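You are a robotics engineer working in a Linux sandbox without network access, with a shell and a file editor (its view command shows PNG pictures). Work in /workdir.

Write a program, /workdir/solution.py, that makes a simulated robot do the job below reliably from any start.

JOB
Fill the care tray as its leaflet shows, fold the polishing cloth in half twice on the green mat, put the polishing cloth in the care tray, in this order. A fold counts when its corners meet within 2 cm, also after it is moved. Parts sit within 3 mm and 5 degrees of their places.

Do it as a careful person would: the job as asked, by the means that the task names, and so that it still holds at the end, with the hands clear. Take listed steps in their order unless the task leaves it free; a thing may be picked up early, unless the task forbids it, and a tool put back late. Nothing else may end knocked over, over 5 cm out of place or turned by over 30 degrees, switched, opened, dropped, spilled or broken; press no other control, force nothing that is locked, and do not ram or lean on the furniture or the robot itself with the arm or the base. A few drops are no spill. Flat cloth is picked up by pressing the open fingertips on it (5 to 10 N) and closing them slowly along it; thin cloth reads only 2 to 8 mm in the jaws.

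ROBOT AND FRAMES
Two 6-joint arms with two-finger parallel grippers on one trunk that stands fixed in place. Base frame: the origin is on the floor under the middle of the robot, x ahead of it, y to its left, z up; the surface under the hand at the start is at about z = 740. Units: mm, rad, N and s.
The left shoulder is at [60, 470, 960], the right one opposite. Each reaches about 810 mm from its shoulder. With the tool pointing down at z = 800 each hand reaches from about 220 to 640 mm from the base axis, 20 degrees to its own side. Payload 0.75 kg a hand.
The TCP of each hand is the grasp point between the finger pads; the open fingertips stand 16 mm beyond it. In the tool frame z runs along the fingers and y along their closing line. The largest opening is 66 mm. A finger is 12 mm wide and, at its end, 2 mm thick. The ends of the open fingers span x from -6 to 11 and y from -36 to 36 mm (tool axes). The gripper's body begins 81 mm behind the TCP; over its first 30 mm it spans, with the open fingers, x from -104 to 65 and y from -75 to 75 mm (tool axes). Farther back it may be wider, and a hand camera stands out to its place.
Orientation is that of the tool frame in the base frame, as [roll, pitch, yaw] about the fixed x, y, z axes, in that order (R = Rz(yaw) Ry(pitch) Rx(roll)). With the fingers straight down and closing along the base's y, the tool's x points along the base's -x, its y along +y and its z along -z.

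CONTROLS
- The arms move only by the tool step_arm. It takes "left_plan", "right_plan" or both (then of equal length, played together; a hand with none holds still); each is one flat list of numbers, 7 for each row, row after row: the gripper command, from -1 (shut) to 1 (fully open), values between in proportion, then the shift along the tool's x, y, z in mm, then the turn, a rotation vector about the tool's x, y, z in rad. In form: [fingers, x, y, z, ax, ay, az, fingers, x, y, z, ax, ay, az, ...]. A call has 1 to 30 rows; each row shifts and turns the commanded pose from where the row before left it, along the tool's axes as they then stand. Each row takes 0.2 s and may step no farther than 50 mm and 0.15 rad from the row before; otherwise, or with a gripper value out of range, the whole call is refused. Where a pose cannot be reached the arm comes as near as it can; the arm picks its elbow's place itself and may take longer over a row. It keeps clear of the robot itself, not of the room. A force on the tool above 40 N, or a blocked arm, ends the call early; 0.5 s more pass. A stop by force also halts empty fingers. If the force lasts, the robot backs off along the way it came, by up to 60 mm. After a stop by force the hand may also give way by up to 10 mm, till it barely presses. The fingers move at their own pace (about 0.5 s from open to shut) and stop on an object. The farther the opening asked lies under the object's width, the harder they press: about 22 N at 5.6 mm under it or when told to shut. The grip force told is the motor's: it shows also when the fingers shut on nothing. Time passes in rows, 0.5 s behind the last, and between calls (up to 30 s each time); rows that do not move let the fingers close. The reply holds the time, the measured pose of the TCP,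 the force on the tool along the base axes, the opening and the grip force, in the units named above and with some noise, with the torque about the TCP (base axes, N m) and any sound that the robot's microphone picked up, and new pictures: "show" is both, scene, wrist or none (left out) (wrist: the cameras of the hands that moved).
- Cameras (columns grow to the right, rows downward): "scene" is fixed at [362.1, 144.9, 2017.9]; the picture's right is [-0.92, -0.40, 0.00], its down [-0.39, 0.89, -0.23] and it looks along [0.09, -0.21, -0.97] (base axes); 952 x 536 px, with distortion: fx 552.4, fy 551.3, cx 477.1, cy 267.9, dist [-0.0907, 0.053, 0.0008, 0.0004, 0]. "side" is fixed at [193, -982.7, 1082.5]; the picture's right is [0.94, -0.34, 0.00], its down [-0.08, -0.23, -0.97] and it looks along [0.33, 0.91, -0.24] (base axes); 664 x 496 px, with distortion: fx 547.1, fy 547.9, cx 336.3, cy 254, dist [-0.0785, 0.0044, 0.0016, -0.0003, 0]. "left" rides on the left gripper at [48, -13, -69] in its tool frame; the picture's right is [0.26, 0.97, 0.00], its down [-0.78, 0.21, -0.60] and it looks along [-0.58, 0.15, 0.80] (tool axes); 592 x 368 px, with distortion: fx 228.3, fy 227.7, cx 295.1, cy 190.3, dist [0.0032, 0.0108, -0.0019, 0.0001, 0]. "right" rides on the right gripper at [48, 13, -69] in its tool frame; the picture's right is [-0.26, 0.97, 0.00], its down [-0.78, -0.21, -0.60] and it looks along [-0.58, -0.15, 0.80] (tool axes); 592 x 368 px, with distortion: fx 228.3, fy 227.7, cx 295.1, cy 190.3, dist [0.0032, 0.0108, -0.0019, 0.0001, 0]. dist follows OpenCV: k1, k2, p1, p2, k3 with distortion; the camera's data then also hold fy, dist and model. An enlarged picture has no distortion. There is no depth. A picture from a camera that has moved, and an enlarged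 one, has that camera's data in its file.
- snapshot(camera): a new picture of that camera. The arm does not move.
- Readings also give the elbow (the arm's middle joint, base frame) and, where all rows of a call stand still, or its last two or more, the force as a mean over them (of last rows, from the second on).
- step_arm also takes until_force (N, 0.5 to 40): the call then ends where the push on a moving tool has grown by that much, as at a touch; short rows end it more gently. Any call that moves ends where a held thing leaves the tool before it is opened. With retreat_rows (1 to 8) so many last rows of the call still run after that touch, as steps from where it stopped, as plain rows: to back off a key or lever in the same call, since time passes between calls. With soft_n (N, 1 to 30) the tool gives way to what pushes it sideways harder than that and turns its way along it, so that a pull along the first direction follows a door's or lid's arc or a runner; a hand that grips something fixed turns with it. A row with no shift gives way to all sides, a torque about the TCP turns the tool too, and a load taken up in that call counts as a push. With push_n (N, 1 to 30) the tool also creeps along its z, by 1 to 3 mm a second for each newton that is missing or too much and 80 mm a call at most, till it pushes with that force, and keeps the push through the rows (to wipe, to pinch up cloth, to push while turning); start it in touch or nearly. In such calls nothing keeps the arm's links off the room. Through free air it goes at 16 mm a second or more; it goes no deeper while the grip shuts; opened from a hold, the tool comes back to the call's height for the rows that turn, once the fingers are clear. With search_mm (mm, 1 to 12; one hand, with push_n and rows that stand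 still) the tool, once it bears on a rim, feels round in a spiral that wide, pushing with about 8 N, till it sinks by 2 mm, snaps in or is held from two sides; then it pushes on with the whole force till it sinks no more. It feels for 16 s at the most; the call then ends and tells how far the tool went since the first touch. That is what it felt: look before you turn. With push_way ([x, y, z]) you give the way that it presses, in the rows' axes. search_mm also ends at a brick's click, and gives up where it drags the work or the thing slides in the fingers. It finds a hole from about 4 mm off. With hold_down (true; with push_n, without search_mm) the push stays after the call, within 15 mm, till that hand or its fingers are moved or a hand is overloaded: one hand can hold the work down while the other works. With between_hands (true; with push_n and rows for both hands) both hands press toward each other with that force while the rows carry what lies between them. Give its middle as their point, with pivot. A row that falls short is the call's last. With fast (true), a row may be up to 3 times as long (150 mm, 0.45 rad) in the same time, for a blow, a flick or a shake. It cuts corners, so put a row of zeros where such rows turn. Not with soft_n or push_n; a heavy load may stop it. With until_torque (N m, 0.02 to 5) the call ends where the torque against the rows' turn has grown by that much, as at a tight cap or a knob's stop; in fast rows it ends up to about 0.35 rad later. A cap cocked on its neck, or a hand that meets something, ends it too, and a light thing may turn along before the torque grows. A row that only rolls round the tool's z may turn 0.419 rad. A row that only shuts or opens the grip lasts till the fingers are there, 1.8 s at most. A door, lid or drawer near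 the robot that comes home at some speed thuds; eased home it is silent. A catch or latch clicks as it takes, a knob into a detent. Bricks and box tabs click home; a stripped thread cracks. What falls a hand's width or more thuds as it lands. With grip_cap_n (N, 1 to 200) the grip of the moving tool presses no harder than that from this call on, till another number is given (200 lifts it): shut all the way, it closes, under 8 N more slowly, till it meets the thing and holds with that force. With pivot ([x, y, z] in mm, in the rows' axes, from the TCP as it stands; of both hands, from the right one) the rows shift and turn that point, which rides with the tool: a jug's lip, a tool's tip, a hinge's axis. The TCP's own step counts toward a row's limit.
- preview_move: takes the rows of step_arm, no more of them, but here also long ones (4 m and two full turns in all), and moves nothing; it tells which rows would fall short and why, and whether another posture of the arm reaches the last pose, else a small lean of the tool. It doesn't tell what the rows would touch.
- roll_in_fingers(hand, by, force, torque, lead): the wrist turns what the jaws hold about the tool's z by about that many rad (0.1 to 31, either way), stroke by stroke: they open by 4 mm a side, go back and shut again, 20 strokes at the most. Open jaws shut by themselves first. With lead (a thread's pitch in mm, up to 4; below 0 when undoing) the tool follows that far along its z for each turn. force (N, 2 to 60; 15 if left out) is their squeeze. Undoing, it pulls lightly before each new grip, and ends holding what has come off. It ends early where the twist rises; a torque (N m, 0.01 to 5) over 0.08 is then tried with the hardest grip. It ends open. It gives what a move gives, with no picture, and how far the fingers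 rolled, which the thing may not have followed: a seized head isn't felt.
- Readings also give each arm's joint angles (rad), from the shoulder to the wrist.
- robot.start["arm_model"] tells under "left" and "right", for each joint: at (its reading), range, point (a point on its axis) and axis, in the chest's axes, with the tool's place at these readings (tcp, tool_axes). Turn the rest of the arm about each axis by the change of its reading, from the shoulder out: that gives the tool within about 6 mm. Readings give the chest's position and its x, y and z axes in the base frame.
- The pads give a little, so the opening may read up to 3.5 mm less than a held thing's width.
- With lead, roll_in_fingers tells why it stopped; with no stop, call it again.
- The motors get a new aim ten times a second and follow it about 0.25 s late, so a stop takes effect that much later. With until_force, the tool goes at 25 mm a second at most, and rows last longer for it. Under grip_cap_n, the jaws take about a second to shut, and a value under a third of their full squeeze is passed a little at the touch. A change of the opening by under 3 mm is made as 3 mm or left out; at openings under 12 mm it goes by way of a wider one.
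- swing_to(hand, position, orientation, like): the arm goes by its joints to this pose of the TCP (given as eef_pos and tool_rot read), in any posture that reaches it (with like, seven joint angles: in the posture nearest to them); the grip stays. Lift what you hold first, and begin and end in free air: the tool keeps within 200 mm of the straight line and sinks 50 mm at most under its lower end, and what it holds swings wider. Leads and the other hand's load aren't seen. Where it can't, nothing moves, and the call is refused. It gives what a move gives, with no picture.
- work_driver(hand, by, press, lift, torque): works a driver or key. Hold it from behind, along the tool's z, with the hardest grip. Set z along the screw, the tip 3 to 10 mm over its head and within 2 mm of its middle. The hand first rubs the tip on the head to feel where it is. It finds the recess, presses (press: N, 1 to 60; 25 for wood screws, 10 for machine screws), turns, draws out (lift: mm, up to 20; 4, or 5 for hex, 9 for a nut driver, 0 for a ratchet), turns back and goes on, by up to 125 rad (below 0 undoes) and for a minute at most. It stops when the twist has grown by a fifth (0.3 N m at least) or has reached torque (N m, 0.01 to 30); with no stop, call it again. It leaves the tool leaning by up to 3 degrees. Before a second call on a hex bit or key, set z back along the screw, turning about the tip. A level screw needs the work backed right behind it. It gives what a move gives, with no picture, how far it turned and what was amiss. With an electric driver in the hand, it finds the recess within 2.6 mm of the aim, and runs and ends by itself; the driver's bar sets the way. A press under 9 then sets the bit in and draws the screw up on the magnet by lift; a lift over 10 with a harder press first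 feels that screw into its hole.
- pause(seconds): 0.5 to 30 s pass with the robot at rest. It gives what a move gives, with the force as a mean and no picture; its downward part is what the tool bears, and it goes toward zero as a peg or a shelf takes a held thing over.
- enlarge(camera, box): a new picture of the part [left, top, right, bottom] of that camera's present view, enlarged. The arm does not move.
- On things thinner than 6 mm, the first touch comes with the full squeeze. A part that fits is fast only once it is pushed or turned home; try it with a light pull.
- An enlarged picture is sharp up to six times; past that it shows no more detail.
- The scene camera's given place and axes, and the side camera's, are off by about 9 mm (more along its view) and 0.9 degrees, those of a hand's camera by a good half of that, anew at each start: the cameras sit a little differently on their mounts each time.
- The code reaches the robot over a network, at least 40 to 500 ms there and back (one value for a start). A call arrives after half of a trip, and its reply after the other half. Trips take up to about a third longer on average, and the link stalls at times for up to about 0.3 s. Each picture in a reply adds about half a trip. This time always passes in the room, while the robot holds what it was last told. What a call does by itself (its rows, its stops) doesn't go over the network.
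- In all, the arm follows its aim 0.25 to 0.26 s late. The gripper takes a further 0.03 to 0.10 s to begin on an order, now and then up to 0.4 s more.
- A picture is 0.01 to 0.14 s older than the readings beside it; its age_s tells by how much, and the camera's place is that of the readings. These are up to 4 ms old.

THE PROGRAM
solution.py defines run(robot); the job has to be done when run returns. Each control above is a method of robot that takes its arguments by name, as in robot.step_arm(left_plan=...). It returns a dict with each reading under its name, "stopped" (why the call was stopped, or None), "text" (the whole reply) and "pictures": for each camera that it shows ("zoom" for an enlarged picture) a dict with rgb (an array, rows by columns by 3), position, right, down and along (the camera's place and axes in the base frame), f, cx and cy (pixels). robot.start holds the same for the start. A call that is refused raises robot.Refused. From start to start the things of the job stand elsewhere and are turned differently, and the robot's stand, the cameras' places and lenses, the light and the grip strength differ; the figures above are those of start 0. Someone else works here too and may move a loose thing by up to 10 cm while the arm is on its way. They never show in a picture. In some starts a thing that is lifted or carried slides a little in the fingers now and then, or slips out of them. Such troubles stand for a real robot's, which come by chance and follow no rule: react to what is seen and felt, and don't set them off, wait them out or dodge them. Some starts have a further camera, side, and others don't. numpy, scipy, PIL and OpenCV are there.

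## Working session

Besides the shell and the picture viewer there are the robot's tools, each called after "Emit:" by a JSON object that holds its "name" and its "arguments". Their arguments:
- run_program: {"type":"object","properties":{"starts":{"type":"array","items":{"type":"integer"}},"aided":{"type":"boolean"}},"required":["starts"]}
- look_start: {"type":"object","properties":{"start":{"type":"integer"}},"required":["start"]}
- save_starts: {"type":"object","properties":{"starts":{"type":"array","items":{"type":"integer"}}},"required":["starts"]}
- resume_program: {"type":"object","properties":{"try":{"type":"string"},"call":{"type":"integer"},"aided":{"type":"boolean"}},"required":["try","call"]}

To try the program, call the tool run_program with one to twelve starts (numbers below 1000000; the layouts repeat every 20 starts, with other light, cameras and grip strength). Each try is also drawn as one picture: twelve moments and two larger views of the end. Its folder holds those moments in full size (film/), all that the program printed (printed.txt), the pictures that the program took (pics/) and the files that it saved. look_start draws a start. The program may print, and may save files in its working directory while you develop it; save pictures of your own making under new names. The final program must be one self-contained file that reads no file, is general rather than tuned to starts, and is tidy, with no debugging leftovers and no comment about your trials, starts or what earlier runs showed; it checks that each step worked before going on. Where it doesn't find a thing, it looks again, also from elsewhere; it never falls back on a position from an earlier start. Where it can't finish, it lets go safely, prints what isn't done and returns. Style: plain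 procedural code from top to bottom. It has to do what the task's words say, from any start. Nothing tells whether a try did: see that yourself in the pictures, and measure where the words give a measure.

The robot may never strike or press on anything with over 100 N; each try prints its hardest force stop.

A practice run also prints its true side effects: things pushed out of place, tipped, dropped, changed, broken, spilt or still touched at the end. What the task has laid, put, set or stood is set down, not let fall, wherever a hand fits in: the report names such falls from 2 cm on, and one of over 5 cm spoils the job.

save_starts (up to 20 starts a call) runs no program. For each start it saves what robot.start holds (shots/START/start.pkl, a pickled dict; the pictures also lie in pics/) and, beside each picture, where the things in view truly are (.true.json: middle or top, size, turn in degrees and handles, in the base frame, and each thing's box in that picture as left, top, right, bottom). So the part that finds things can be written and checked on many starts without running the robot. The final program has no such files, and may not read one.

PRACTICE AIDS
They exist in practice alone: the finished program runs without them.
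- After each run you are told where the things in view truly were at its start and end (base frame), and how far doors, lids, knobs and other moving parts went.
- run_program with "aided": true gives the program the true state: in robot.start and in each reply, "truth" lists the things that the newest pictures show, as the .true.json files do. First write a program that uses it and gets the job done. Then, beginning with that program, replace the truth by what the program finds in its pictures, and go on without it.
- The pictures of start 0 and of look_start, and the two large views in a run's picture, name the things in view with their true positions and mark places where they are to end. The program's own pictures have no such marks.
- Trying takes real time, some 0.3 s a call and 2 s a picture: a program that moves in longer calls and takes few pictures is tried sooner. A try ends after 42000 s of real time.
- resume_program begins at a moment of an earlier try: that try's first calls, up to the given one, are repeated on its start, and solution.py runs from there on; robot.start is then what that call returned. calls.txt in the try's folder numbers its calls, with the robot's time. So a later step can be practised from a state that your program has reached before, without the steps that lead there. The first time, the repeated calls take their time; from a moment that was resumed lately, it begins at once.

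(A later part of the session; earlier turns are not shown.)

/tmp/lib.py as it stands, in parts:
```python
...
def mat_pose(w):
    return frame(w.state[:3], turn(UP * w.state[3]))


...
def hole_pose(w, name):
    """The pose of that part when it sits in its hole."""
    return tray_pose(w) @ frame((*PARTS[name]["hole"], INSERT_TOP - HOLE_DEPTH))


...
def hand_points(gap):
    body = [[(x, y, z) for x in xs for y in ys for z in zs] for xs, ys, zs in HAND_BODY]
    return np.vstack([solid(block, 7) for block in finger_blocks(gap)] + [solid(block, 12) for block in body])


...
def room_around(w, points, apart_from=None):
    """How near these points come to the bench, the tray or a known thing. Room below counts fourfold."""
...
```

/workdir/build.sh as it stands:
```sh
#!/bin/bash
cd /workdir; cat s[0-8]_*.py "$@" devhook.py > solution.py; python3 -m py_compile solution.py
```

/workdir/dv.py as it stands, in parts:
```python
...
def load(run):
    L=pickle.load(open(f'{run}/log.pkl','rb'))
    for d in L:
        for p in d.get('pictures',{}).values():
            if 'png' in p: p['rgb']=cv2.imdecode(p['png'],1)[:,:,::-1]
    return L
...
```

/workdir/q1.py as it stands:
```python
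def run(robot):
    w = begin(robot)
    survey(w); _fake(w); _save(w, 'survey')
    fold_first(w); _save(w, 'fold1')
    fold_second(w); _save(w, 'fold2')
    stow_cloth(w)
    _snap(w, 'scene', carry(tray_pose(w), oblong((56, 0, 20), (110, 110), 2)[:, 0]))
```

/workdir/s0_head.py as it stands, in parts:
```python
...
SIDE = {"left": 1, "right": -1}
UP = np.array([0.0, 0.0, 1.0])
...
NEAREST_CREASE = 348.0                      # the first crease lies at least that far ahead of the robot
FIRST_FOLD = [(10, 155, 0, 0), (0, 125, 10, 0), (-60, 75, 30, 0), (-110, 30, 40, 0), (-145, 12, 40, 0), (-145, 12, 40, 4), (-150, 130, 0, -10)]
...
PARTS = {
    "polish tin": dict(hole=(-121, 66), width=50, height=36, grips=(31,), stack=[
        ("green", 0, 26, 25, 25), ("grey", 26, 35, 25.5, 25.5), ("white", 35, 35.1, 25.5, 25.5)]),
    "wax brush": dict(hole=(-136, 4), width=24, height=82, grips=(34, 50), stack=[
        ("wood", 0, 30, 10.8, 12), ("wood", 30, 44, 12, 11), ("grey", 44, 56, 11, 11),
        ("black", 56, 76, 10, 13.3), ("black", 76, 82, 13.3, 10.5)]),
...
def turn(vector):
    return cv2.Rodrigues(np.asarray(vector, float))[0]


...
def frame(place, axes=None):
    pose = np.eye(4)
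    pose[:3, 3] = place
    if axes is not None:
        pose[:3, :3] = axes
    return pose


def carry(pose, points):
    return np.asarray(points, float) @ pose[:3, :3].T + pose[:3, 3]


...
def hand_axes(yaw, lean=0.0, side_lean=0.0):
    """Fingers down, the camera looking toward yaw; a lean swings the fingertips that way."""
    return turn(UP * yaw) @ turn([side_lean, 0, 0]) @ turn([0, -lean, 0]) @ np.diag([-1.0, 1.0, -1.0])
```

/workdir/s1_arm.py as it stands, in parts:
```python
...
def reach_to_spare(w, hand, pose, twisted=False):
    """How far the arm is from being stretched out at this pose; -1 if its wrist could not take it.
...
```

```bash
cd /workdir && cat s4_parts_eye.py s5_parts.py
```

```text
# ---------------------------------------------------------------- seeing the parts
# A part's pose has its origin in the middle of its foot and z along its height.

def shape_of(name):
    return STAND if name == "stand" else PARTS[name]


def distance_to(name, pose, points):
    """Roughly how far these points lie outside that thing; below zero inside it."""
    shape, local = shape_of(name), (points - pose[:3, 3]) @ pose[:3, :3]
    height = local[..., 2]
    if "box" in shape:
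        aside = (np.abs(local[..., :2]) - shape["box"]).max(-1)
    else:
        levels = np.array([piece[1:] for piece in shape["stack"]], float)
        aside = np.hypot(local[..., 0], local[..., 1]) - np.interp(height, levels[:, :2].ravel(), levels[:, 2:].ravel())
    return np.maximum(aside, np.maximum(-height, height - shape["height"]))


def pieces_of(name):
    """The thing as convex pieces: the colour and the corners of each."""
    shape = shape_of(name)
    if "box" in shape:
        (x, y), z = shape["box"], shape["height"]
        return [(shape["colour"], np.array([(i * x, j * y, k * z) for i in (-1, 1) for j in (-1, 1) for k in (0, 1)], float))]
    return [(colour, np.vstack([ring(UP * low, lower, 16)[:, 0], ring(UP * high, upper, 16)[:, 0]]))
            for colour, low, high, lower, upper in shape["stack"]]


def own_outline(name, eye):
    """The edges and the limbs of a thing in its own frame, for a camera at `eye` in that frame."""
    shape, lines = shape_of(name), []
    if "box" in shape:
        corners = pieces_of(name)[0][1]
        for a, b in [(a, b) for a in range(8) for b in range(a) if a ^ b in (1, 2, 4)]:
            middle = (corners[a] + corners[b]) / 2
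            lines.append(straight(corners[a], corners[b], unit(corners.mean(0) - middle),
                                  int(np.linalg.norm(corners[a] - corners[b]) / 3) + 2))
        return np.vstack(lines)
    below, was_facing = None, eye[2] < 0
    for colour, low, high, lower, upper in shape["stack"] + [(None, shape["height"], None, 0, 0)]:
        rim = ring(UP * low, max(lower, below[1]) if below else lower, 16 + int(shape["width"]))
        if colour:
            limb = (lower + (upper - lower) / (high - low) * (eye[2] - low)) / np.hypot(eye[0], eye[1])
            facing = -rim[:, 2] @ heading(bearing(eye)) > limb
            for sign in (-1, 1) if abs(limb) < 0.98 else ():
                outward = heading(bearing(eye) + sign * np.arccos(limb))
                lines.append(straight(UP * low + lower * outward, UP * high + upper * outward, -outward, int((high - low) / 3)))
        else:
            facing = np.full(len(rim), eye[2] > low)
        lines.append(rim[(facing != was_facing) | facing & bool(colour and below and below[0] != colour)])
        below, was_facing = (colour, upper), facing
    return np.vstack(lines)


def visible_outline(w, view, name, pose):
    """Those rows of the thing's own outline that neither it, the tray nor another known thing covers."""
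    eye = view.pose[:3, 3]
    outline = own_outline(name, carry(np.linalg.inv(pose), eye))
    points = carry(pose, outline[:, 0])
    rays = points[:, None] + unit(eye - points)[:, None] * np.r_[1:12, 12:130:3][:, None]
    in_tray = carry(np.linalg.inv(tray_pose(w)), points)
    sunk = (np.abs(in_tray[:, :2]) < TRAY_HALF).all(1) & (in_tray[:, 0] < INSERT_END) & (in_tray[:, 2] < INSERT_TOP - 1.5)
    free = (distance_to(name, pose, rays).min(1) > -0.25) & ~sunk
    for other, place in w.parts.items():
        if other != name:
            free &= distance_to(other, place, rays).min(1) > 1
    return outline[free]


def pixels_per_mm(view, points):
    return view.focal[0] / np.maximum(20, (points - view.pose[:3, 3]) @ view.pose[:3, 2])


def fit_part(w, view, name, guess, spread, reach):
    """Fit a part's edges in a picture. `spread` holds, as columns, the twists by which it may be off.

    Bright or rounded things look a little larger or smaller than they are, so their swell is fitted too.
    Returns the pose and the share of its visible edges that were found where that pose has them."""
    pose, amounts = guess, np.zeros(spread.shape[1] + 1)

    def placed(outline):
        return carry_outline(pose, outline - 0.25 * amounts[-1] * outline[:, 2:] * [[1], [0], [0]])

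    for width in reaches(reach * pixels_per_mm(view, guess[:3, 3])):
        outline = visible_outline(w, view, name, pose)
        if len(outline) < 10:
            return pose, 0.0
        pixels, normals, found, visible = find_edges(view, view.tint, placed(outline), width, 0.07)
        outline, pixels, normals = (rows[found & visible] for rows in (outline, pixels, normals))
        for scale in (width, width / 2, width / 3):
            points, _, inward = np.moveaxis(placed(outline), 1, 0)
            slopes, misses = edge_slopes(view, points, normals), ((pixels - project(view, points)) * normals).sum(1)
            slopes = np.c_[twist_slopes(slopes, points, pose[:3, 3]) @ spread, -0.25 * (slopes * inward).sum(1)]
            amounts = amounts + robust_step(slopes, misses, max(scale, 1), np.eye(len(amounts)), amounts)[0]
            pose = nudged(guess, spread @ amounts[:-1])
    return pose, (np.abs(misses) < 0.6 + 0.4 * pixels_per_mm(view, points)).sum() / max(25, visible.sum())


def on_the_level(shift, swing=0.4):
    """The spread of a thing that may have shifted and turned on a level top."""
    return np.diag([shift, shift, 0.3, 0.002, 0.002, swing])


def learn_cast(w, view):
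    """Take the mat's margin as that camera's measure of colour."""
    margin = carry(mat_pose(w), oblong(UP * MAT_TOP, np.subtract(MAT_HALF, 8), 60)[:, 0])
    tints = sample(np.where(view.hidden[..., None], np.float32(np.nan), view.tint), project(view, margin))
    w.casts[view.name] = np.nanmedian(tints, axis=0)


def likeness(w, view, colour):
    """How much each pixel looks like that colour, from 0 to 1."""
    if colour not in view.likeness:
        middle, width = COLOURS[colour]
        away = (((view.tint - w.casts[view.name] - middle) / width) ** 2).sum(-1)
        view.likeness[colour] = (np.exp(-away ** 2 / 40) * ~view.hidden).astype(np.float32)
    return view.likeness[colour]


def paint(view, name, pose):
    """Weights for each of the thing's colours, high on it and negative just around it, and their top left pixel."""
    pieces, level = pieces_of(name), carry(np.linalg.inv(pose), view.pose[:3, 3])[2]
    pieces.sort(key=lambda piece: -abs(piece[1][:, 2].mean() - level))
    hulls = [project(view, carry(pose, corners)) for _, corners in pieces]
    margin = int(4 * pixels_per_mm(view, pose[:3, 3])) + 1
    corner = np.vstack(hulls).min(0).astype(int) - margin
    labels = np.zeros((np.vstack(hulls).max(0).astype(int) + margin + 1 - corner)[::-1], np.uint8)
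    colours = sorted({colour for colour, _ in pieces})
    for (colour, _), hull in zip(pieces, hulls):
        cv2.fillConvexPoly(labels, cv2.convexHull((hull - corner).round().astype(np.int32)), 1 + colours.index(colour))
    outside, weights, total = ndimage.distance_transform_edt(labels == 0) > margin / 4, {}, 1e-9
    for index, colour in enumerate(colours, 1):
        inside = labels == index
        if colour in COLOURS and inside.any():
            around, size = outside & (ndimage.distance_transform_edt(~inside) < margin), np.sqrt(inside.sum())
            weights[colour] = inside / size - around * size / max(around.sum(), 2.5 * size * margin)
            total += size
    return {colour: (weight / total).astype(np.float32) for colour, weight in weights.items()}, corner


def point_under(view, pixel, height):
    """The point at that height which an enlarged picture shows at this pixel."""
    ray = view.pose[:3, :3] @ np.r_[(pixel - view.centre) / view.focal, 1]
    return view.pose[:3, 3] + ray * (height - view.pose[2, 3]) / ray[2]


def match_colours(w, view, name, pose, reach):
    """Slide the thing's colours over the picture, up to `reach` mm from this pose: the best score and pose."""
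    weights, corner = paint(view, name, pose)
    reach, scores = int(reach * pixels_per_mm(view, pose[:3, 3])), 0
    for colour, weight in weights.items():
        window = cv2.warpAffine(likeness(w, view, colour), np.c_[np.eye(2), reach - corner],
                                tuple(int(size + 2 * reach) for size in weight.shape[::-1]))
        scores = scores + cv2.matchTemplate(window, weight, cv2.TM_CCORR)
    shift = np.array(np.unravel_index(scores.argmax(), scores.shape)[::-1]) - reach
    middle = carry(pose, UP * 0.6 * shape_of(name)["height"])
    return scores.max(), shifted(pose, point_under(view, project(view, middle) + shift, middle[2]) - middle)


def ground_under(w, point):
    """The point of the bench, mat or tray that lies under this one."""
    on_mat, in_tray = (carry(np.linalg.inv(pose), point)[:2] for pose in (mat_pose(w), tray_pose(w)))
    height = CLOTH_TOP if (np.abs(on_mat) < MAT_HALF).all() else 0
    if (np.abs(in_tray) < TRAY_HALF).all():
        height = INSERT_TOP if in_tray[0] < INSERT_END else TRAY_FLOOR
    return np.array([point[0], point[1], bench_z(w) + height])


def standing(name, spot):
    return [frame(spot, turn(UP * yaw)) for yaw in ANY_TURN[:12 if "box" in shape_of(name) else 1]]


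def lying(name, spot):
    shape = PARTS[name]
    rests = zip((0, np.pi / 2), shape["box"]) if "box" in shape else [(0, shape["width"] / 2)]
    return [frame(spot + UP * rise, turn(UP * yaw) @ turn([0, -np.pi / 2, 0]) @ turn(UP * roll)) @ frame(UP * -shape["height"] / 2)
            for roll, rise in rests for yaw in ANY_TURN]


def middle_of(name, pose):
    return carry(pose, UP * shape_of(name)["height"] / 2)


def search(w, view, name, guesses, reach):
    """A score of at most 1 and the likeliest pose of the thing within `reach` mm of one of these guesses.

    Places where a hand has missed it before score less."""
    rough = sorted((match_colours(w, view, name, pose, reach) for pose in guesses), key=lambda found: -found[0])
    best, tried = (0.0, None), []
    for _, pose in rough:
        middle = middle_of(name, pose)
        taken = any(distance_to(other, place, middle) < 2 for other, place in w.parts.items() if other != name)
        if len(tried) < 10 and not taken and sum(np.linalg.norm(middle - other) < 30 for other in tried) < 3:
            tried.append(middle)
            pose, edges = fit_part(w, view, name, match_colours(w, view, name, pose, 10)[1], on_the_level(3), 3)
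            score = np.sqrt(max(0, match_colours(w, view, name, pose, 0)[0]) * edges)
            score *= 0.6 ** sum(missed == name and np.linalg.norm(place - middle) < 15 for missed, place in w.misses)
            best = max(best, (score, pose), key=lambda found: found[0])
    return best


# ---------------------------------------------------------------- keeping clear

def solid(corners, step):
    """Points that fill a block whose 8 corners are ordered as a 2 x 2 x 2 array."""
    corners = np.reshape(corners, (2, 2, 2, 3)).astype(float)
    shares = [np.linspace(0, 1, 2 + int(np.linalg.norm(np.diff(corners, axis=k), axis=-1).max() / step)) for k in range(3)]
    return np.einsum("ia,jb,kc,abcd->ijkd", *[np.c_[1 - share, share] for share in shares], corners, optimize=True).reshape(-1, 3)


def hand_points(gap):
    body = [[(x, y, z) for x in xs for y in ys for z in zs] for xs, ys, zs in HAND_BODY]
    return np.vstack([solid(block, 7) for block in finger_blocks(gap)] + [solid(block, 12) for block in body])


def corners_of(name, pose):
    return carry(pose, np.vstack([corners for _, corners in pieces_of(name)]))


def moving_points(w, hand):
    """Points of the hand and of the part that it holds, in the tip frame."""
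    arm, points = w.arms[hand], hand_points(max(w.arms[hand].gap, w.reading[hand + "_finger_gap"]))
    return np.vstack([points, corners_of(arm.holds, arm.held)]) if arm.holds else points


def room_around(w, points, apart_from=None):
    """How near these points come to the bench, the tray or a known thing. Room below counts fourfold."""
    local = carry(np.linalg.inv(tray_pose(w)), points)
    beyond, height = (np.abs(local[:, :2]) - TRAY_HALF).max(1), local[:, 2]
    rim = np.maximum(np.abs(beyond + TRAY_WALL / 2) - TRAY_WALL / 2, height - TRAY_TOP)
    insert = np.maximum(np.maximum(beyond, local[:, 0] - INSERT_END), 4 * (height - INSERT_TOP))
    return min([rim.min(), insert.min(), 4 * height.min()] +
               [distance_to(name, pose, points).min() for name, pose in w.parts.items() if name != apart_from])


def roll_of(w, hand, pose):
    """How far the wrist is turned away from straight ahead."""
    return wrap(bearing(pose[:3, 1]) - np.pi / 2 - bearing(pose[:3, 3] - w.arms[hand].shoulder))


def way_between(w, hand, start, end):
    """Poses from start to end, with the wrist turning the way that its range allows."""
    yaws = [bearing(pose[:3, 3] - w.arms[hand].shoulder) + roll_of(w, hand, pose) for pose in (start, end)]
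    first, last = (turn(-UP * yaw) @ pose[:3, :3] for yaw, pose in zip(yaws, (start, end)))
    return [frame(start[:3, 3] + share * (end[:3, 3] - start[:3, 3]),
                  turn(UP * np.interp(share, (0, 1), yaws)) @ turn(share * turn_of(last @ first.T)) @ first)
            for share in np.linspace(0, 1, 25)]


def travel(w, hand, goal, stride=30.0):
    """Come down on a pose, by a way just high enough that the hand and its load pass over everything."""
    points, way = moving_points(w, hand), way_between(w, hand, true_pose(w, hand), shifted(goal, UP * 20))
    lows = [carry(pose, points)[:, 2].min() - bench_z(w) for pose in way]
    for level in range(22, 220, 10):
        lifted = [shifted(pose, UP * max(0, level - low)) for pose, low in zip(way, lows)]
        if all(room_around(w, carry(pose, points)) > 16 for pose in lifted):
            break
    glide(w, {hand: lifted + [goal]}, stride)


def park(w, hand):
    if np.linalg.norm(difference(park_pose(w, hand), true_pose(w, hand))[:3]) > 60:
        travel(w, hand, park_pose(w, hand), 45)


def rise(w, hand, height):
    """Go straight up till the tip is that far above the bench."""
    pose = true_pose(w, hand)
    if pose[2, 3] < bench_z(w) + height - 5:
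        glide(w, {hand: [shifted(pose, UP * (bench_z(w) + height - pose[2, 3]))]}, 18)


# ---------------------------------------------------------------- choosing how to hold a part
# A hold is the part's pose in the tip frame.

def like_places(name, pose, price=0.0):
    """This pose with the part turned about its height in every way that leaves it as it was."""
    return [(price, pose @ frame(0, turn(UP * angle))) for angle in ANY_TURN[::12 if "box" in PARTS[name] else 1]]


def standing_places(name, spot):
    """Ways to stand a part on this spot. A stick is best turned so that it faces both arms."""
    return [(8 * ("box" in PARTS[name]) * abs(wrap(yaw - np.pi / 4, np.pi / 2)), frame(spot, turn(UP * yaw))) for yaw in ANY_TURN]


def lying_places(w, hand, name, spot):
< truncated lines 288-357 >
...:
    return look(w, camera, np.vstack([np.add(spots, (x, y, z)) for x in (-margin, margin) for y in (-margin, margin) for z in (0, 90)]))


def guesses_at(w, name, spots, stances):
    in_stand = [w.parts["stand"] @ frame((0, y, 4)) for y in (-40, 40)] if "pen" in name and "stand" in w.parts else []
    return in_stand + [pose for spot in spots for stance in stances for pose in stance(name, spot)]


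def hunt(w, name):
    """Look for a thing all over the bench, standing or fallen: from above, then through the hands' cameras."""
    stances, best = (standing,) if name == "stand" else (standing, lying), (0.0, None)
    last = w.parts[name][:3, 3] if name in w.parts else carry(mat_pose(w), (0, 300, 0))
    areas = [last] + sorted((carry(mat_pose(w), (x, y, 0)) for x in (-90, 190) for y in (-420, -140, 140, 420)),
                            key=lambda area: np.linalg.norm(area - last))
    for area in areas:
        spots = spots_around(w, area, (100, 100), 100)
        found = search(w, look_at_spots(w, "scene", spots, 70), name, guesses_at(w, name, spots, stances), 60)
        best = max(best, found, key=lambda found: found[0])
        note('   hunt', name, area, round(found[0], 2), None if found[1] is None else found[1][:3, 2:].T.ravel())
        if best[0] > 0.62:
            return best[1]
    for area in areas[:5] if best[1] is None else [best[1][:3, 3]] + areas[:4]:
        hand = "left" if area[1] > 0 else "right"
        way = (area - w.arms[hand].shoulder) * [1, 1, 0]
        outlook = w.arms[hand].shoulder + unit(way) * np.clip(np.linalg.norm(way) - 90, 260, 530)
        travel(w, hand, frame([*outlook[:2], bench_z(w) + 190], hand_axes(bearing(way))), 45)
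        view = look(w, hand)
        score, pose = search(w, view, name, guesses_at(w, name, spots_around(w, area, (120, 120), 60), stances), 35)
        note('   hunt', hand, name, area, round(score, 2), None if pose is None else pose[:3, 2:].T.ravel())
        park(w, hand)
        if score > 0.62:
            return pose
    if best[0] < 0.45:
        raise Stuck(f"the {name} was not found")
    return best[1]


def find_parts(w):
    """Make sure of every part that is not in the tray or in a hand, where it was or else anew."""
    zone = spots_around(w, carry(mat_pose(w), (40, 330, 0)), (220, 165), 110)
    names = [name for name in PARTS if name not in w.seated and name not in [arm.holds for arm in w.arms.values()]]
    if "stand" not in w.parts:
        view, names = look_at_spots(w, "scene", zone, 50), ["stand"] + names
    elif names:
        view = look_at_spots(w, "scene", [w.parts[name][:3, 3] for name in names], 60)
    lost = []
    for name in names:
        if name in w.parts:
            score, pose = search(w, view, name, [w.parts[name]], 5)
        else:
            score, pose = search(w, view, name, guesses_at(w, name, [] if "pen" in name else zone, (standing,)), 10 if "pen" in name else 70)
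        note('   seen', name, round(score, 2), '' if name not in w.parts or pose is None else (pose - w.parts[name])[:3, 3])
        if score > (0.36 if name in w.parts else 0.5):
            w.parts[name] = pose
        else:
            lost.append(name)
    for name in lost:
        w.parts[name] = hunt(w, name)


def relay_spot(w, view, name):
    """A free, even place on the cloth or mat that both hands reach well."""
    best = (np.inf, None)
    for spot in carry(mat_pose(w), ground_grid((0, 0), np.subtract(MAT_HALF, 35), 10, 0)).reshape(-1, 3):
        price = max(np.linalg.norm(spot - arm.shoulder) for arm in w.arms.values()) + abs(spot[1]) / 4
        price += 1.2 * max(0, w.state[0] - MAT_HALF[0] + 70 - spot[0])
        if price < best[0]:
            yellow = is_yellow(colours_at(view, ring(spot + UP * MAT_TOP, PARTS[name]["width"] / 2 + 18, 12)[:, 0]))
            price += 8 * min(yellow.sum(), (~yellow).sum()) + 3 * max(0, 70 - room_around(w, spot[None] + UP * 30, name))
            best = min(best, (price, spot + UP * (CLOTH_TOP if yellow.mean() > 0.5 else MAT_TOP)), key=lambda pair: pair[0])
    return best[1]


def look_over(w):
    """With both hands out of the way, see where the tray and the parts are now."""
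    for hand in HANDS:
        park(w, hand)
    before = tray_pose(w)
    if not follow_tray(w) and not any(find_tray(w, look(w, "scene")) for _ in range(2)):
        raise Stuck("the care tray was not found")
    note('   tray', difference(tray_pose(w), before)[[0, 1, 5]] * [1, 1, 57])
    find_parts(w)


# ---------------------------------------------------------------- taking and setting down

def look_at_part(w, hand, name, pose, margin=14.0):
    return look(w, hand, np.vstack([corners_of(name, pose) + margin * heading(k * np.pi / 2) for k in range(4)]))


def best_fit(w, view, name, guesses, spread, reach):
    """Fit from one guess after the other, till a fit is good."""
    best = (guesses[0], 0.0)
    for guess in guesses:
        best = max(best, fit_part(w, view, name, guess, spread, reach), key=lambda fit: fit[1])
        if best[1] > 0.72:
            break
    return best


def take(w, hand, name, held):
    """Look at a part from close by, come down on it and grip it."""
    arm, pose = w.arms[hand], w.parts[name]
    grip = pose @ np.linalg.inv(held)
    arm.gap = min(OPEN, width_in(name, held) + 16)
    height = corners_of(name, pose)[:, 2].max() + 18 - grip[2, 3]
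    outlook = shifted(grip, height * (UP - grip[:3, 2] * [1, 1, 0]))
    while room_around(w, carry(outlook, moving_points(w, hand))) < 10:
        outlook = shifted(outlook, UP * 10)
    travel(w, hand, outlook, 40)
    guesses = [pose] + [shifted(pose, 7 * heading(angle)) for angle in ANY_TURN[::4]]
    pose, edges = best_fit(w, look_at_part(w, hand, name, pose), name, guesses, np.diag([4, 4, 1.2, 0.02, 0.02, 0.3]), 6)
    note(name, hand, 'moved', difference(pose, w.parts[name])[:3], round(edges, 2), 'lean', np.degrees(np.arccos(-grip[2, 2])).round(), 'yaw', np.degrees(bearing(grip[:3, 1]) - np.pi / 2).round(), 'spare', round(reach_to_spare(w, hand, grip)), 'room', round(room_around(w, carry(grip, moving_points(w, hand)), name), 1))
    if edges < 0.5:
        w.misses.append((name, middle_of(name, w.parts[name])))
        raise Setback(f"the {name} is not where it was")
    w.parts[name], grip = pose, pose @ np.linalg.inv(held)
    travel(w, hand, shifted(grip, UP * 14), 20)
    for attempt in range(3):
        glide(w, {hand: [grip]}, 6)
        miss = carry(np.linalg.inv(grip), true_pose(w, hand)[:3, 3])
        note('   miss', miss)
        if np.abs(miss).max() < 3.5 or attempt == 2:
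            break
        glide(w, {hand: [shifted(grip, UP * 30), shifted(grip, UP * 14)]}, 8)
    opening, width = arm.gap, width_in(name, gripped(name, held))
    set_gap(w, {hand: np.r_[np.linspace(opening, width - 2, 5), 0, 0]})
    gap = w.reading[hand + "_finger_gap"]
    note('   shut', _state(w, [hand]))
    if not width - 5 < gap < width + 3:
        set_gap(w, {hand: [opening] * 2})
        raise Setback(f"the {hand} hand did not get the {name}")
    arm.holds, arm.load, arm.held = name, gap, gripped(name, np.linalg.inv(true_pose(w, hand)) @ w.parts.pop(name))


def check_hold(w, hand, view=None):
    """See how the part sits in the fingers: it may have slid down or swung about the pads."""
    arm = w.arms[hand]
    view = view or look_at_part(w, hand, arm.holds, true_pose(w, hand) @ arm.held, 20)
    check_grip(w, hand)
    tip = view.pose @ np.linalg.inv(arm.lens)
    pads, guess = carry(tip, (0, 0, -8)), tip @ arm.held
    spread = np.c_[np.kron(np.eye(2), tip[:3, :3]) * [0.5, 0.5, 0.5, 0.015, 0.06, 0.02], np.r_[3 * UP, 0, 0, 0]]
    spread[:3] += np.cross(spread[3:].T, guess[:3, 3] - pads).T
    guesses = [frame(pads - UP * slide, turn(tip[:3, 1] * swing)) @ frame(-pads) @ guess
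               for swing in (0, 0.13, -0.13, 0.26, -0.26) for slide in (0, 7, 14)]
    pose, edges = best_fit(w, view, arm.holds, guesses, spread, 4)
    note('   hold', (np.linalg.inv(tip) @ pose - arm.held)[:3, 3], 'tilt', np.degrees(np.cross(guess[:3, 2], pose[:3, 2]) @ tip[:3, :3]), round(edges, 2))
    if edges > 0.4:
        arm.held = np.linalg.inv(tip) @ pose


def let_go(w, hand, opening):
    arm, gap = w.arms[hand], w.reading[hand + "_finger_gap"]
    w.parts[arm.holds], arm.holds = true_pose(w, hand) @ arm.held, None
    set_gap(w, {hand: np.minimum(OPEN, gap + np.array([-3, 0, 3, opening, opening]))})


def foot_of(w, hand):
    return true_pose(w, hand) @ w.arms[hand].held


def set_down(w, hand, places):
    """Set the held part down in one of these poses, a little firmly, so that it is not let fall."""
    arm, name = w.arms[hand], w.arms[hand].holds
    place = best_place(w, hand, name, arm.held, places, 9)[1]
    if place is None:
        place = foot_of(w, hand)
        place = shifted(place, places[0][1][:3, 3] - place[:3, 3] + UP * (place[2, 3] - corners_of(name, place)[:, 2].min()))

    def over(height):
        return shifted(place, UP * height) @ np.linalg.inv(arm.held)

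    travel(w, hand, over(18))
    check_hold(w, hand)
    glide(w, {hand: [over(18), over(8)]}, 6)
    for depth in (2.5, 4, 6):
        touched = glide(w, {hand: [over(-depth)]}, 2.5, until_force=6)
        note('   down', touched, (foot_of(w, hand) - place)[:3, 3], np.degrees(np.cross(place[:3, 2], foot_of(w, hand)[:3, 2])), _state(w, [hand]))
        if foot_of(w, hand)[2, 3] < place[2, 3] + depth - 2:
            break
    let_go(w, hand, min(26, 9 + room_around(w, carry(true_pose(w, hand), moving_points(w, hand)))))
    w.parts[name] = shifted(place, (w.parts[name] - place)[:3, 3] * [1, 1, 0])
    rise(w, hand, PARTS[name]["height"] + 25)


def look_at_hole(w, name):
    """From one picture, see how the part sits in the right hand and where exactly its hole is."""
    mouth = carry(hole_pose(w, name), UP * HOLE_DEPTH)
    view = look(w, "right", np.vstack([ring(mouth, 50, 8)[:, 0], true_pose(w, "right")[:3, 3]]))
    check_hold(w, "right", view)
    for other, place in [*w.parts.items(), (name, foot_of(w, "right"))]:
        for _, corners in pieces_of(other):
            hide(view, carry(place, corners), 3)
    w.spread[TRAY, TRAY] += np.diag([2.0, 2.0, 0.008]) ** 2
    before = hole_pose(w, name)[:3, 3] - true_pose(w, 'right')[:3, 3]
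    found = calibrate(w, view, ["holes"], 7 * pixels_per_mm(view, mouth))
    note('   holes', found, hole_pose(w, name)[:3, 3] - true_pose(w, 'right')[:3, 3] - before)
    return found


def seat(w, name):
    """Put the part in the right hand into its hole. Returns whether it went in.

    The hand tilts a little on its way down, so that all joints keep running and none sticks."""
    hand, arm = "right", w.arms["right"]
    place = best_place(w, hand, name, arm.held, like_places(name, hole_pose(w, name)), 9)[1]
    if place is None:
        return False
    spin, errors, allowance = np.linalg.inv(hole_pose(w, name)) @ place, [], np.zeros(3)
    tilts = [0.003 * heading(bearing(place[:3, 3] - arm.shoulder) + angle) for angle in ANY_TURN[3::6]]

    def over(height, tilt=np.zeros(3)):
        twist = np.r_[allowance + UP * (HOLE_DEPTH + height), tilt * max(height, -5)]
        return nudged(hole_pose(w, name) @ spin, twist) @ np.linalg.inv(arm.held)

    def miss():
        return (foot_of(w, hand) - hole_pose(w, name))[:3, 3]

    for attempt in range(8):
        camera_side = over(0)[:3, 0]
        for height in (22, 45):
            travel(w, hand, shifted(over(height), -(22 + (33 + height) * camera_side[2]) * camera_side * [1, 1, 0]))
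            if look_at_hole(w, name):
                break
        else:
            raise Setback(f"the hole for the {name} is not where it was")
        joints = joints_for(w, hand, over(0), read_joints(w, hand))
        tilt = max(tilts, key=lambda tilt: np.abs(joints_for(w, hand, over(15, tilt), joints) - joints)[:5].min())
        glide(w, {hand: [over(max(30, height), tilt), over(12, tilt)]}, 8)
        glide(w, {hand: [over(level, tilt) for level in (0, -5, -HOLE_DEPTH - 4)]}, 3, until_force=3.5)
        note('   went', miss(), w.reading['right_force'])
        if 3 < miss()[2] < HOLE_DEPTH - 3 or miss()[2] > HOLE_DEPTH + 3:
            glide(w, {hand: [shifted(true_pose(w, hand), -UP * (miss()[2] + 4))]}, 3, until_force=5)
            note('   more', miss(), w.reading['right_force'])
        if miss()[2] < 4:
            check_hold(w, hand)
        if miss()[2] < 4:
            let_go(w, hand, 9)
            w.seated.append(name)
            rise(w, hand, PARTS[name]["height"] + 25)
            return True
        errors.append((miss() - allowance) * [1, 1, 0])
        allowance = 0.25 * attempt * heading(2.4 * attempt) - np.sum(errors, axis=0) / (len(errors) + 1.5)
        glide(w, {hand: [shifted(true_pose(w, hand), UP * (HOLE_DEPTH + 22 - miss()[2]))]}, 7)
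    return False


def stand_for_right(w, name, spot):
    """Stand a part on the spot. A fallen one may first have to be laid there the other way round."""
    for laying in (False, True):
        goals = {hand: lying_places(w, hand, name, spot) if laying else standing_places(name, spot) for hand in HANDS}
        plans = {hand: choose_hold(w, hand, name, goals[hand]) for hand in HANDS}
        hand = min(HANDS, key=lambda hand: plans[hand][0])
        if plans[hand][1] is not None:
            _, held, w.parts[name] = plans[hand]
            take(w, hand, name, held)
            set_down(w, hand, goals[hand])
            if laying:
                raise Setback(f"the {name} had to be turned round")
            return
    raise Stuck(f"the {name} is out of reach")


def bring_to_tray(w, name):
    """Take a part with the right hand and seat it. One out of its reach is first stood on the mat for it."""
    look_over(w)
    spot, goals = relay_spot(w, look(w, "scene"), name), like_places(name, hole_pose(w, name))
    if w.arms["left"].holds:
        set_down(w, "left", standing_places(name, spot))
    elif not w.arms["right"].holds and (w.parts[name][2, 2] < 0.9 or choose_hold(w, "right", name, goals)[0] > 5):
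        stand_for_right(w, name, spot)
    park(w, "left")
    if not w.arms["right"].holds:
        _, held, place = choose_hold(w, "right", name, goals)
        if held is None:
            raise Setback(f"the right hand has no hold on the {name}")
        w.parts[name] = place
        take(w, "right", name, held)
    if not seat(w, name):
        set_down(w, "right", standing_places(name, spot))
        raise Setback(f"the {name} did not go into its hole")


def persist(w, what, step, *arguments, tries=8):
    """Repeat a step after each setback, that often at the most."""
    for attempt in range(tries):
        try:
            for hand in HANDS if attempt else ():
                rise(w, hand, 130)
            return step(w, *arguments)
        except Setback as setback:
            print(f"Trying again: {setback}")
            note('SETBACK', setback, len(w.robot.log))
    raise Stuck(f"{what} failed {tries} times")
```

```bash
cd /workdir && cat > d22.py <<'EOF'
import pickle,glob,numpy as np,time
np.set_printoptions(precision=2,suppress=True,linewidth=200)
src=''.join(open(f).read() for f in sorted(glob.glob('s[0-8]_*.py'))); exec(src)
note=lambda *a:None
w=SimpleNamespace(**pickle.load(open('runs/063_start8/ckpt_survey.pkl','rb')))
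for mx,my,hand in [(470,-65,'right'),(470,35,'left'),(420,-15,'right'),(470,85,'left')]:
    w.state[[0,1,3]]=mx,my,0; w.state[4:7]=mx,my-305,0; w.parts={n:hole_pose(w,n) for n in PARTS}; w.parts['stand']=frame((mx+30,my+275,740))
    offset=np.array([max(0, NEAREST_CREASE - w.state[0] - FIRST_FOLD[-2][0]),10,0]); side=SIDE[hand]; half=127
    for first,last in [(20,20),(20,8),(20,28)]:
        poses = [mat_pose(w) @ frame(offset + (x, side * (half - ease), z), turn([0, -np.radians(tilt), 0]) @ hand_axes(
            -side * np.pi / 2, np.radians(np.interp(x, (-60, 10), (last, first))))) for x, z, tilt, ease in FIRST_FOLD]
        poses = poses[:-1] + [poses[-2] @ frame(UP * -45), poses[-1]]
        pts=hand_points(30); body=pts[pts[:,2]<-20]
        print(mx,my,hand,first,last,[(round(reach_to_spare(w,hand,p,True)), round(room_around(w,carry(p,body))), round((p[:3,3]-p[:3,2]*np.linalg.norm(w.arms[hand].tip[:3,3]-w.arms[hand].points[4]))[0])) for p in poses])
EOF
python3 d22.py
```

```text
470 -65 right 20 20 [(95, 109, 503), (142, 86, 458), (-1, 56, 332), (316, 12, 253), (335, 6, 218), (331, 6, 218), (364, 33, 190), (239, 84, 343)]
470 -65 right 20 8 [(95, 109, 503), (139, 87, 457), (233, 61, 326), (287, 27, 246), (304, 19, 211), (300, 19, 211), (-1, 47, 182), (210, 102, 343)]
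470 -65 right 20 28 [(95, 109, 503), (144, 85, 458), (-1, 48, 338), (-1, 3, 261), (-1, -3, 226), (-1, -3, 226), (-1, 25, 200), (258, 72, 343)]
470 35 left 20 20 [(91, 149, 503), (137, 114, 458), (-1, 70, 332), (308, 87, 253), (327, 29, 218), (323, 29, 218), (355, 149, 190), (234, 124, 343)]
470 35 left 20 8 [(91, 149, 503), (134, 115, 457), (226, 72, 326), (279, 89, 246), (295, 38, 211), (292, 38, 211), (-1, 152, 182), (204, 127, 343)]
470 35 left 20 28 [(91, 149, 503), (139, 114, 458), (-1, 69, 338), (-1, 85, 260), (-1, 21, 225), (-1, 21, 225), (-1, 143, 200), (252, 122, 343)]
420 -15 right 20 20 [(72, 135, 503), (117, 107, 458), (-1, 56, 332), (277, 13, 253), (294, 0, 218), (290, -1, 218), (321, 19, 190), (209, 84, 343)]
420 -15 right 20 8 [(72, 135, 503), (114, 107, 457), (197, 61, 326), (245, 24, 246), (260, 12, 211), (256, 12, 211), (-1, 38, 182), (177, 102, 343)]
420 -15 right 20 28 [(72, 135, 503), (119, 106, 458), (-1, 52, 338), (-1, 7, 261), (-1, -12, 226), (-1, -8, 226), (343, 8, 200), (230, 72, 343)]
470 85 left 20 20 [(110, 149, 503), (159, 114, 458), (-1, 70, 332), (-1, 87, 253), (-1, 29, 218), (-1, 29, 218), (396, 149, 190), (260, 124, 343)]
470 85 left 20 8 [(110, 149, 503), (157, 115, 457), (260, 72, 326), (318, 89, 246), (337, 38, 211), (334, 38, 211), (-1, 152, 182), (234, 127, 343)]
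470 85 left 20 28 [(110, 149, 503), (161, 114, 458), (-1, 69, 338), (-1, 85, 260), (-1, 21, 225), (-1, 21, 225), (-1, 143, 200), (276, 122, 343)]
```

```bash
cd /workdir && grep -n "def first_way" -A48 old_s6_062.txt | head -90; grep -n "def fold_first" -A40 old_s6_062.txt | head -60
```

```text
169:def fold_first(w):
170-    """Pinch both ends of the middle line, lift till the halves hang together, and lay them down toward the robot."""
171-    corners, points = see_cloth(w)
172-    middles = {"left": corners[[0, 3]].mean(0), "right": corners[[1, 2]].mean(0)}
173-    across = unit(middles["left"] - middles["right"])
174-    half = np.linalg.norm(corners[[0, 1]] - corners[[3, 2]], axis=1).mean() / 2 - PINCH_INSET + 5
175-
176-    def way(hand, shift, first_lean, last_lean):
177-        side = SIDE[hand]
178-        grip = frame(middles[hand] - side * PINCH_INSET * across + np.cross(across, UP) * getattr(w, 'off', 0), hand_axes(bearing(-side * across), np.radians(first_lean)))
179-        poses = [mat_pose(w) @ frame((x, shift + side * (half - ease), z), turn([0, -np.radians(tilt), 0]) @ hand_axes(
180-            -side * np.pi / 2, np.radians(np.interp(x, (-60, 10), (last_lean, first_lean))))) for x, z, tilt, ease in FIRST_FOLD]
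181-        return [grip] + poses[:-1] + [poses[-2] @ frame(UP * -45), poses[-1]]
182-
183-    def best_way(hand, shift):
184-        leans = sorted((abs(first - 20) + abs(last - 20) + abs(first - last), first, last) for first in range(16, 45, 4) for last in range(4, 29, 4))
185-        ways = ((price, way(hand, shift, first, last)) for price, first, last in leans)
186-        return next(((price, poses) for price, poses in ways if can_follow(w, hand, poses, 30)), (np.inf, None))
187-
188-    plans = {shift: {hand: best_way(hand, shift) for hand in HANDS} for shift in (10, 20, 30)}
189-    shift = min(plans, key=lambda shift: sum(price for price, _ in plans[shift].values()) + abs(shift - 18) / 2)
190-    ways = {hand: poses for hand, (_, poses) in plans[shift].items()}
191-    if None in ways.values():
192-        raise Stuck("the cloth is out of reach")
193-    note('fold 1: shift', shift, 'leans', [round(np.degrees(np.arcsin(abs(ways[h][k][1, 2])))) for h in HANDS for k in (1, -1)], 'half', round(half, 1))
194-    for hand in HANDS:
195-        for opening in (37.0, 41.0, 46.0):
196-            try:
197-                pinch(w, hand, ways[hand][0], opening)
198-                break
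199-            except Setback:
200-                note('   pinch failed', opening)
201-    glide(w, {hand: [shifted(true_pose(w, hand), UP * 90), ways[hand][1]] for hand in HANDS}, 15)
202-    note('   hang', np.linalg.norm((true_pose(w, 'left') - true_pose(w, 'right'))[:3, 3]).round(1), [w.reading[h + k] for h in HANDS for k in ('_finger_gap', '_finger_force')])
203-    _hang(w)
204-    glide(w, {hand: ways[hand][1:6] for hand in HANDS}, 12)
205-    glide(w, {hand: ways[hand][6:7] for hand in HANDS})
206-    set_gap(w, {hand: np.linspace(8, 22, 4) for hand in HANDS})
207-    glide(w, {hand: [true_pose(w, hand) @ frame(UP * -45), ways[hand][-1]] for hand in HANDS}, 15)
208-
209-
```

```bash
cd /workdir && sed -i 's/frame(UP \* -45)/frame(UP * -35)/g' s6_cloth.py && python3 d21.py
```

```text
0.39733866159012243 0.0
520 -115 -10.0 1.0 [0 0] 12.0 [32, 24] | [  0 -10] 6.0 [32, 24]
470 -115 10.0 0.7 [23. 10.] 6.0 [8, 24] | [23. 20.] 12.0 [8, 24]
520 -65 0.0 0.9 [0 0] 38.0 [0, 16] | [  0 -10] 30.0 [8, 24]
470 -65 10.0 0.7 [23. 10.] 12.0 [0, 16] | [23. 20.] 12.0 [0, 16]
520 -15 0.0 0.6 [0 0] 6.0 [8, 16] | [  0 -10] 6.0 [8, 16]
470 -15 10.0 0.5 [23. 10.] 0.0 [8, 8] | [23. 20.] 0.0 [8, 8]
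420 -15 10.0 0.7 [73. 10.] 0.0 [8, 16] | [73.  0.] 0.0 [8, 24]
470 35 10.0 0.5 [23. 10.] 0.0 [16, 8] | [23. 20.] 0.0 [16, 8]
520 35 0.0 0.6 [0 0] 0.0 [16, 16] | [  0 -10] 0.0 [16, 16]
420 35 10.0 0.8 [73. 10.] 0.0 [16, 16] | [73.  0.] 0.0 [16, 24]
470 85 10.0 0.7 [23. 10.] 0.0 [24, 8] | [23. 20.] 0.0 [24, 16]
520 85 0.0 1.0 [0 0] 0.0 [24, 40] | [  0 -10] 0.0 [24, 40]
```

```bash
cd /workdir && ./build.sh q1.py && python3 -c "import ast;ast.parse(open('solution.py').read())"
```

```text
(no output)
```

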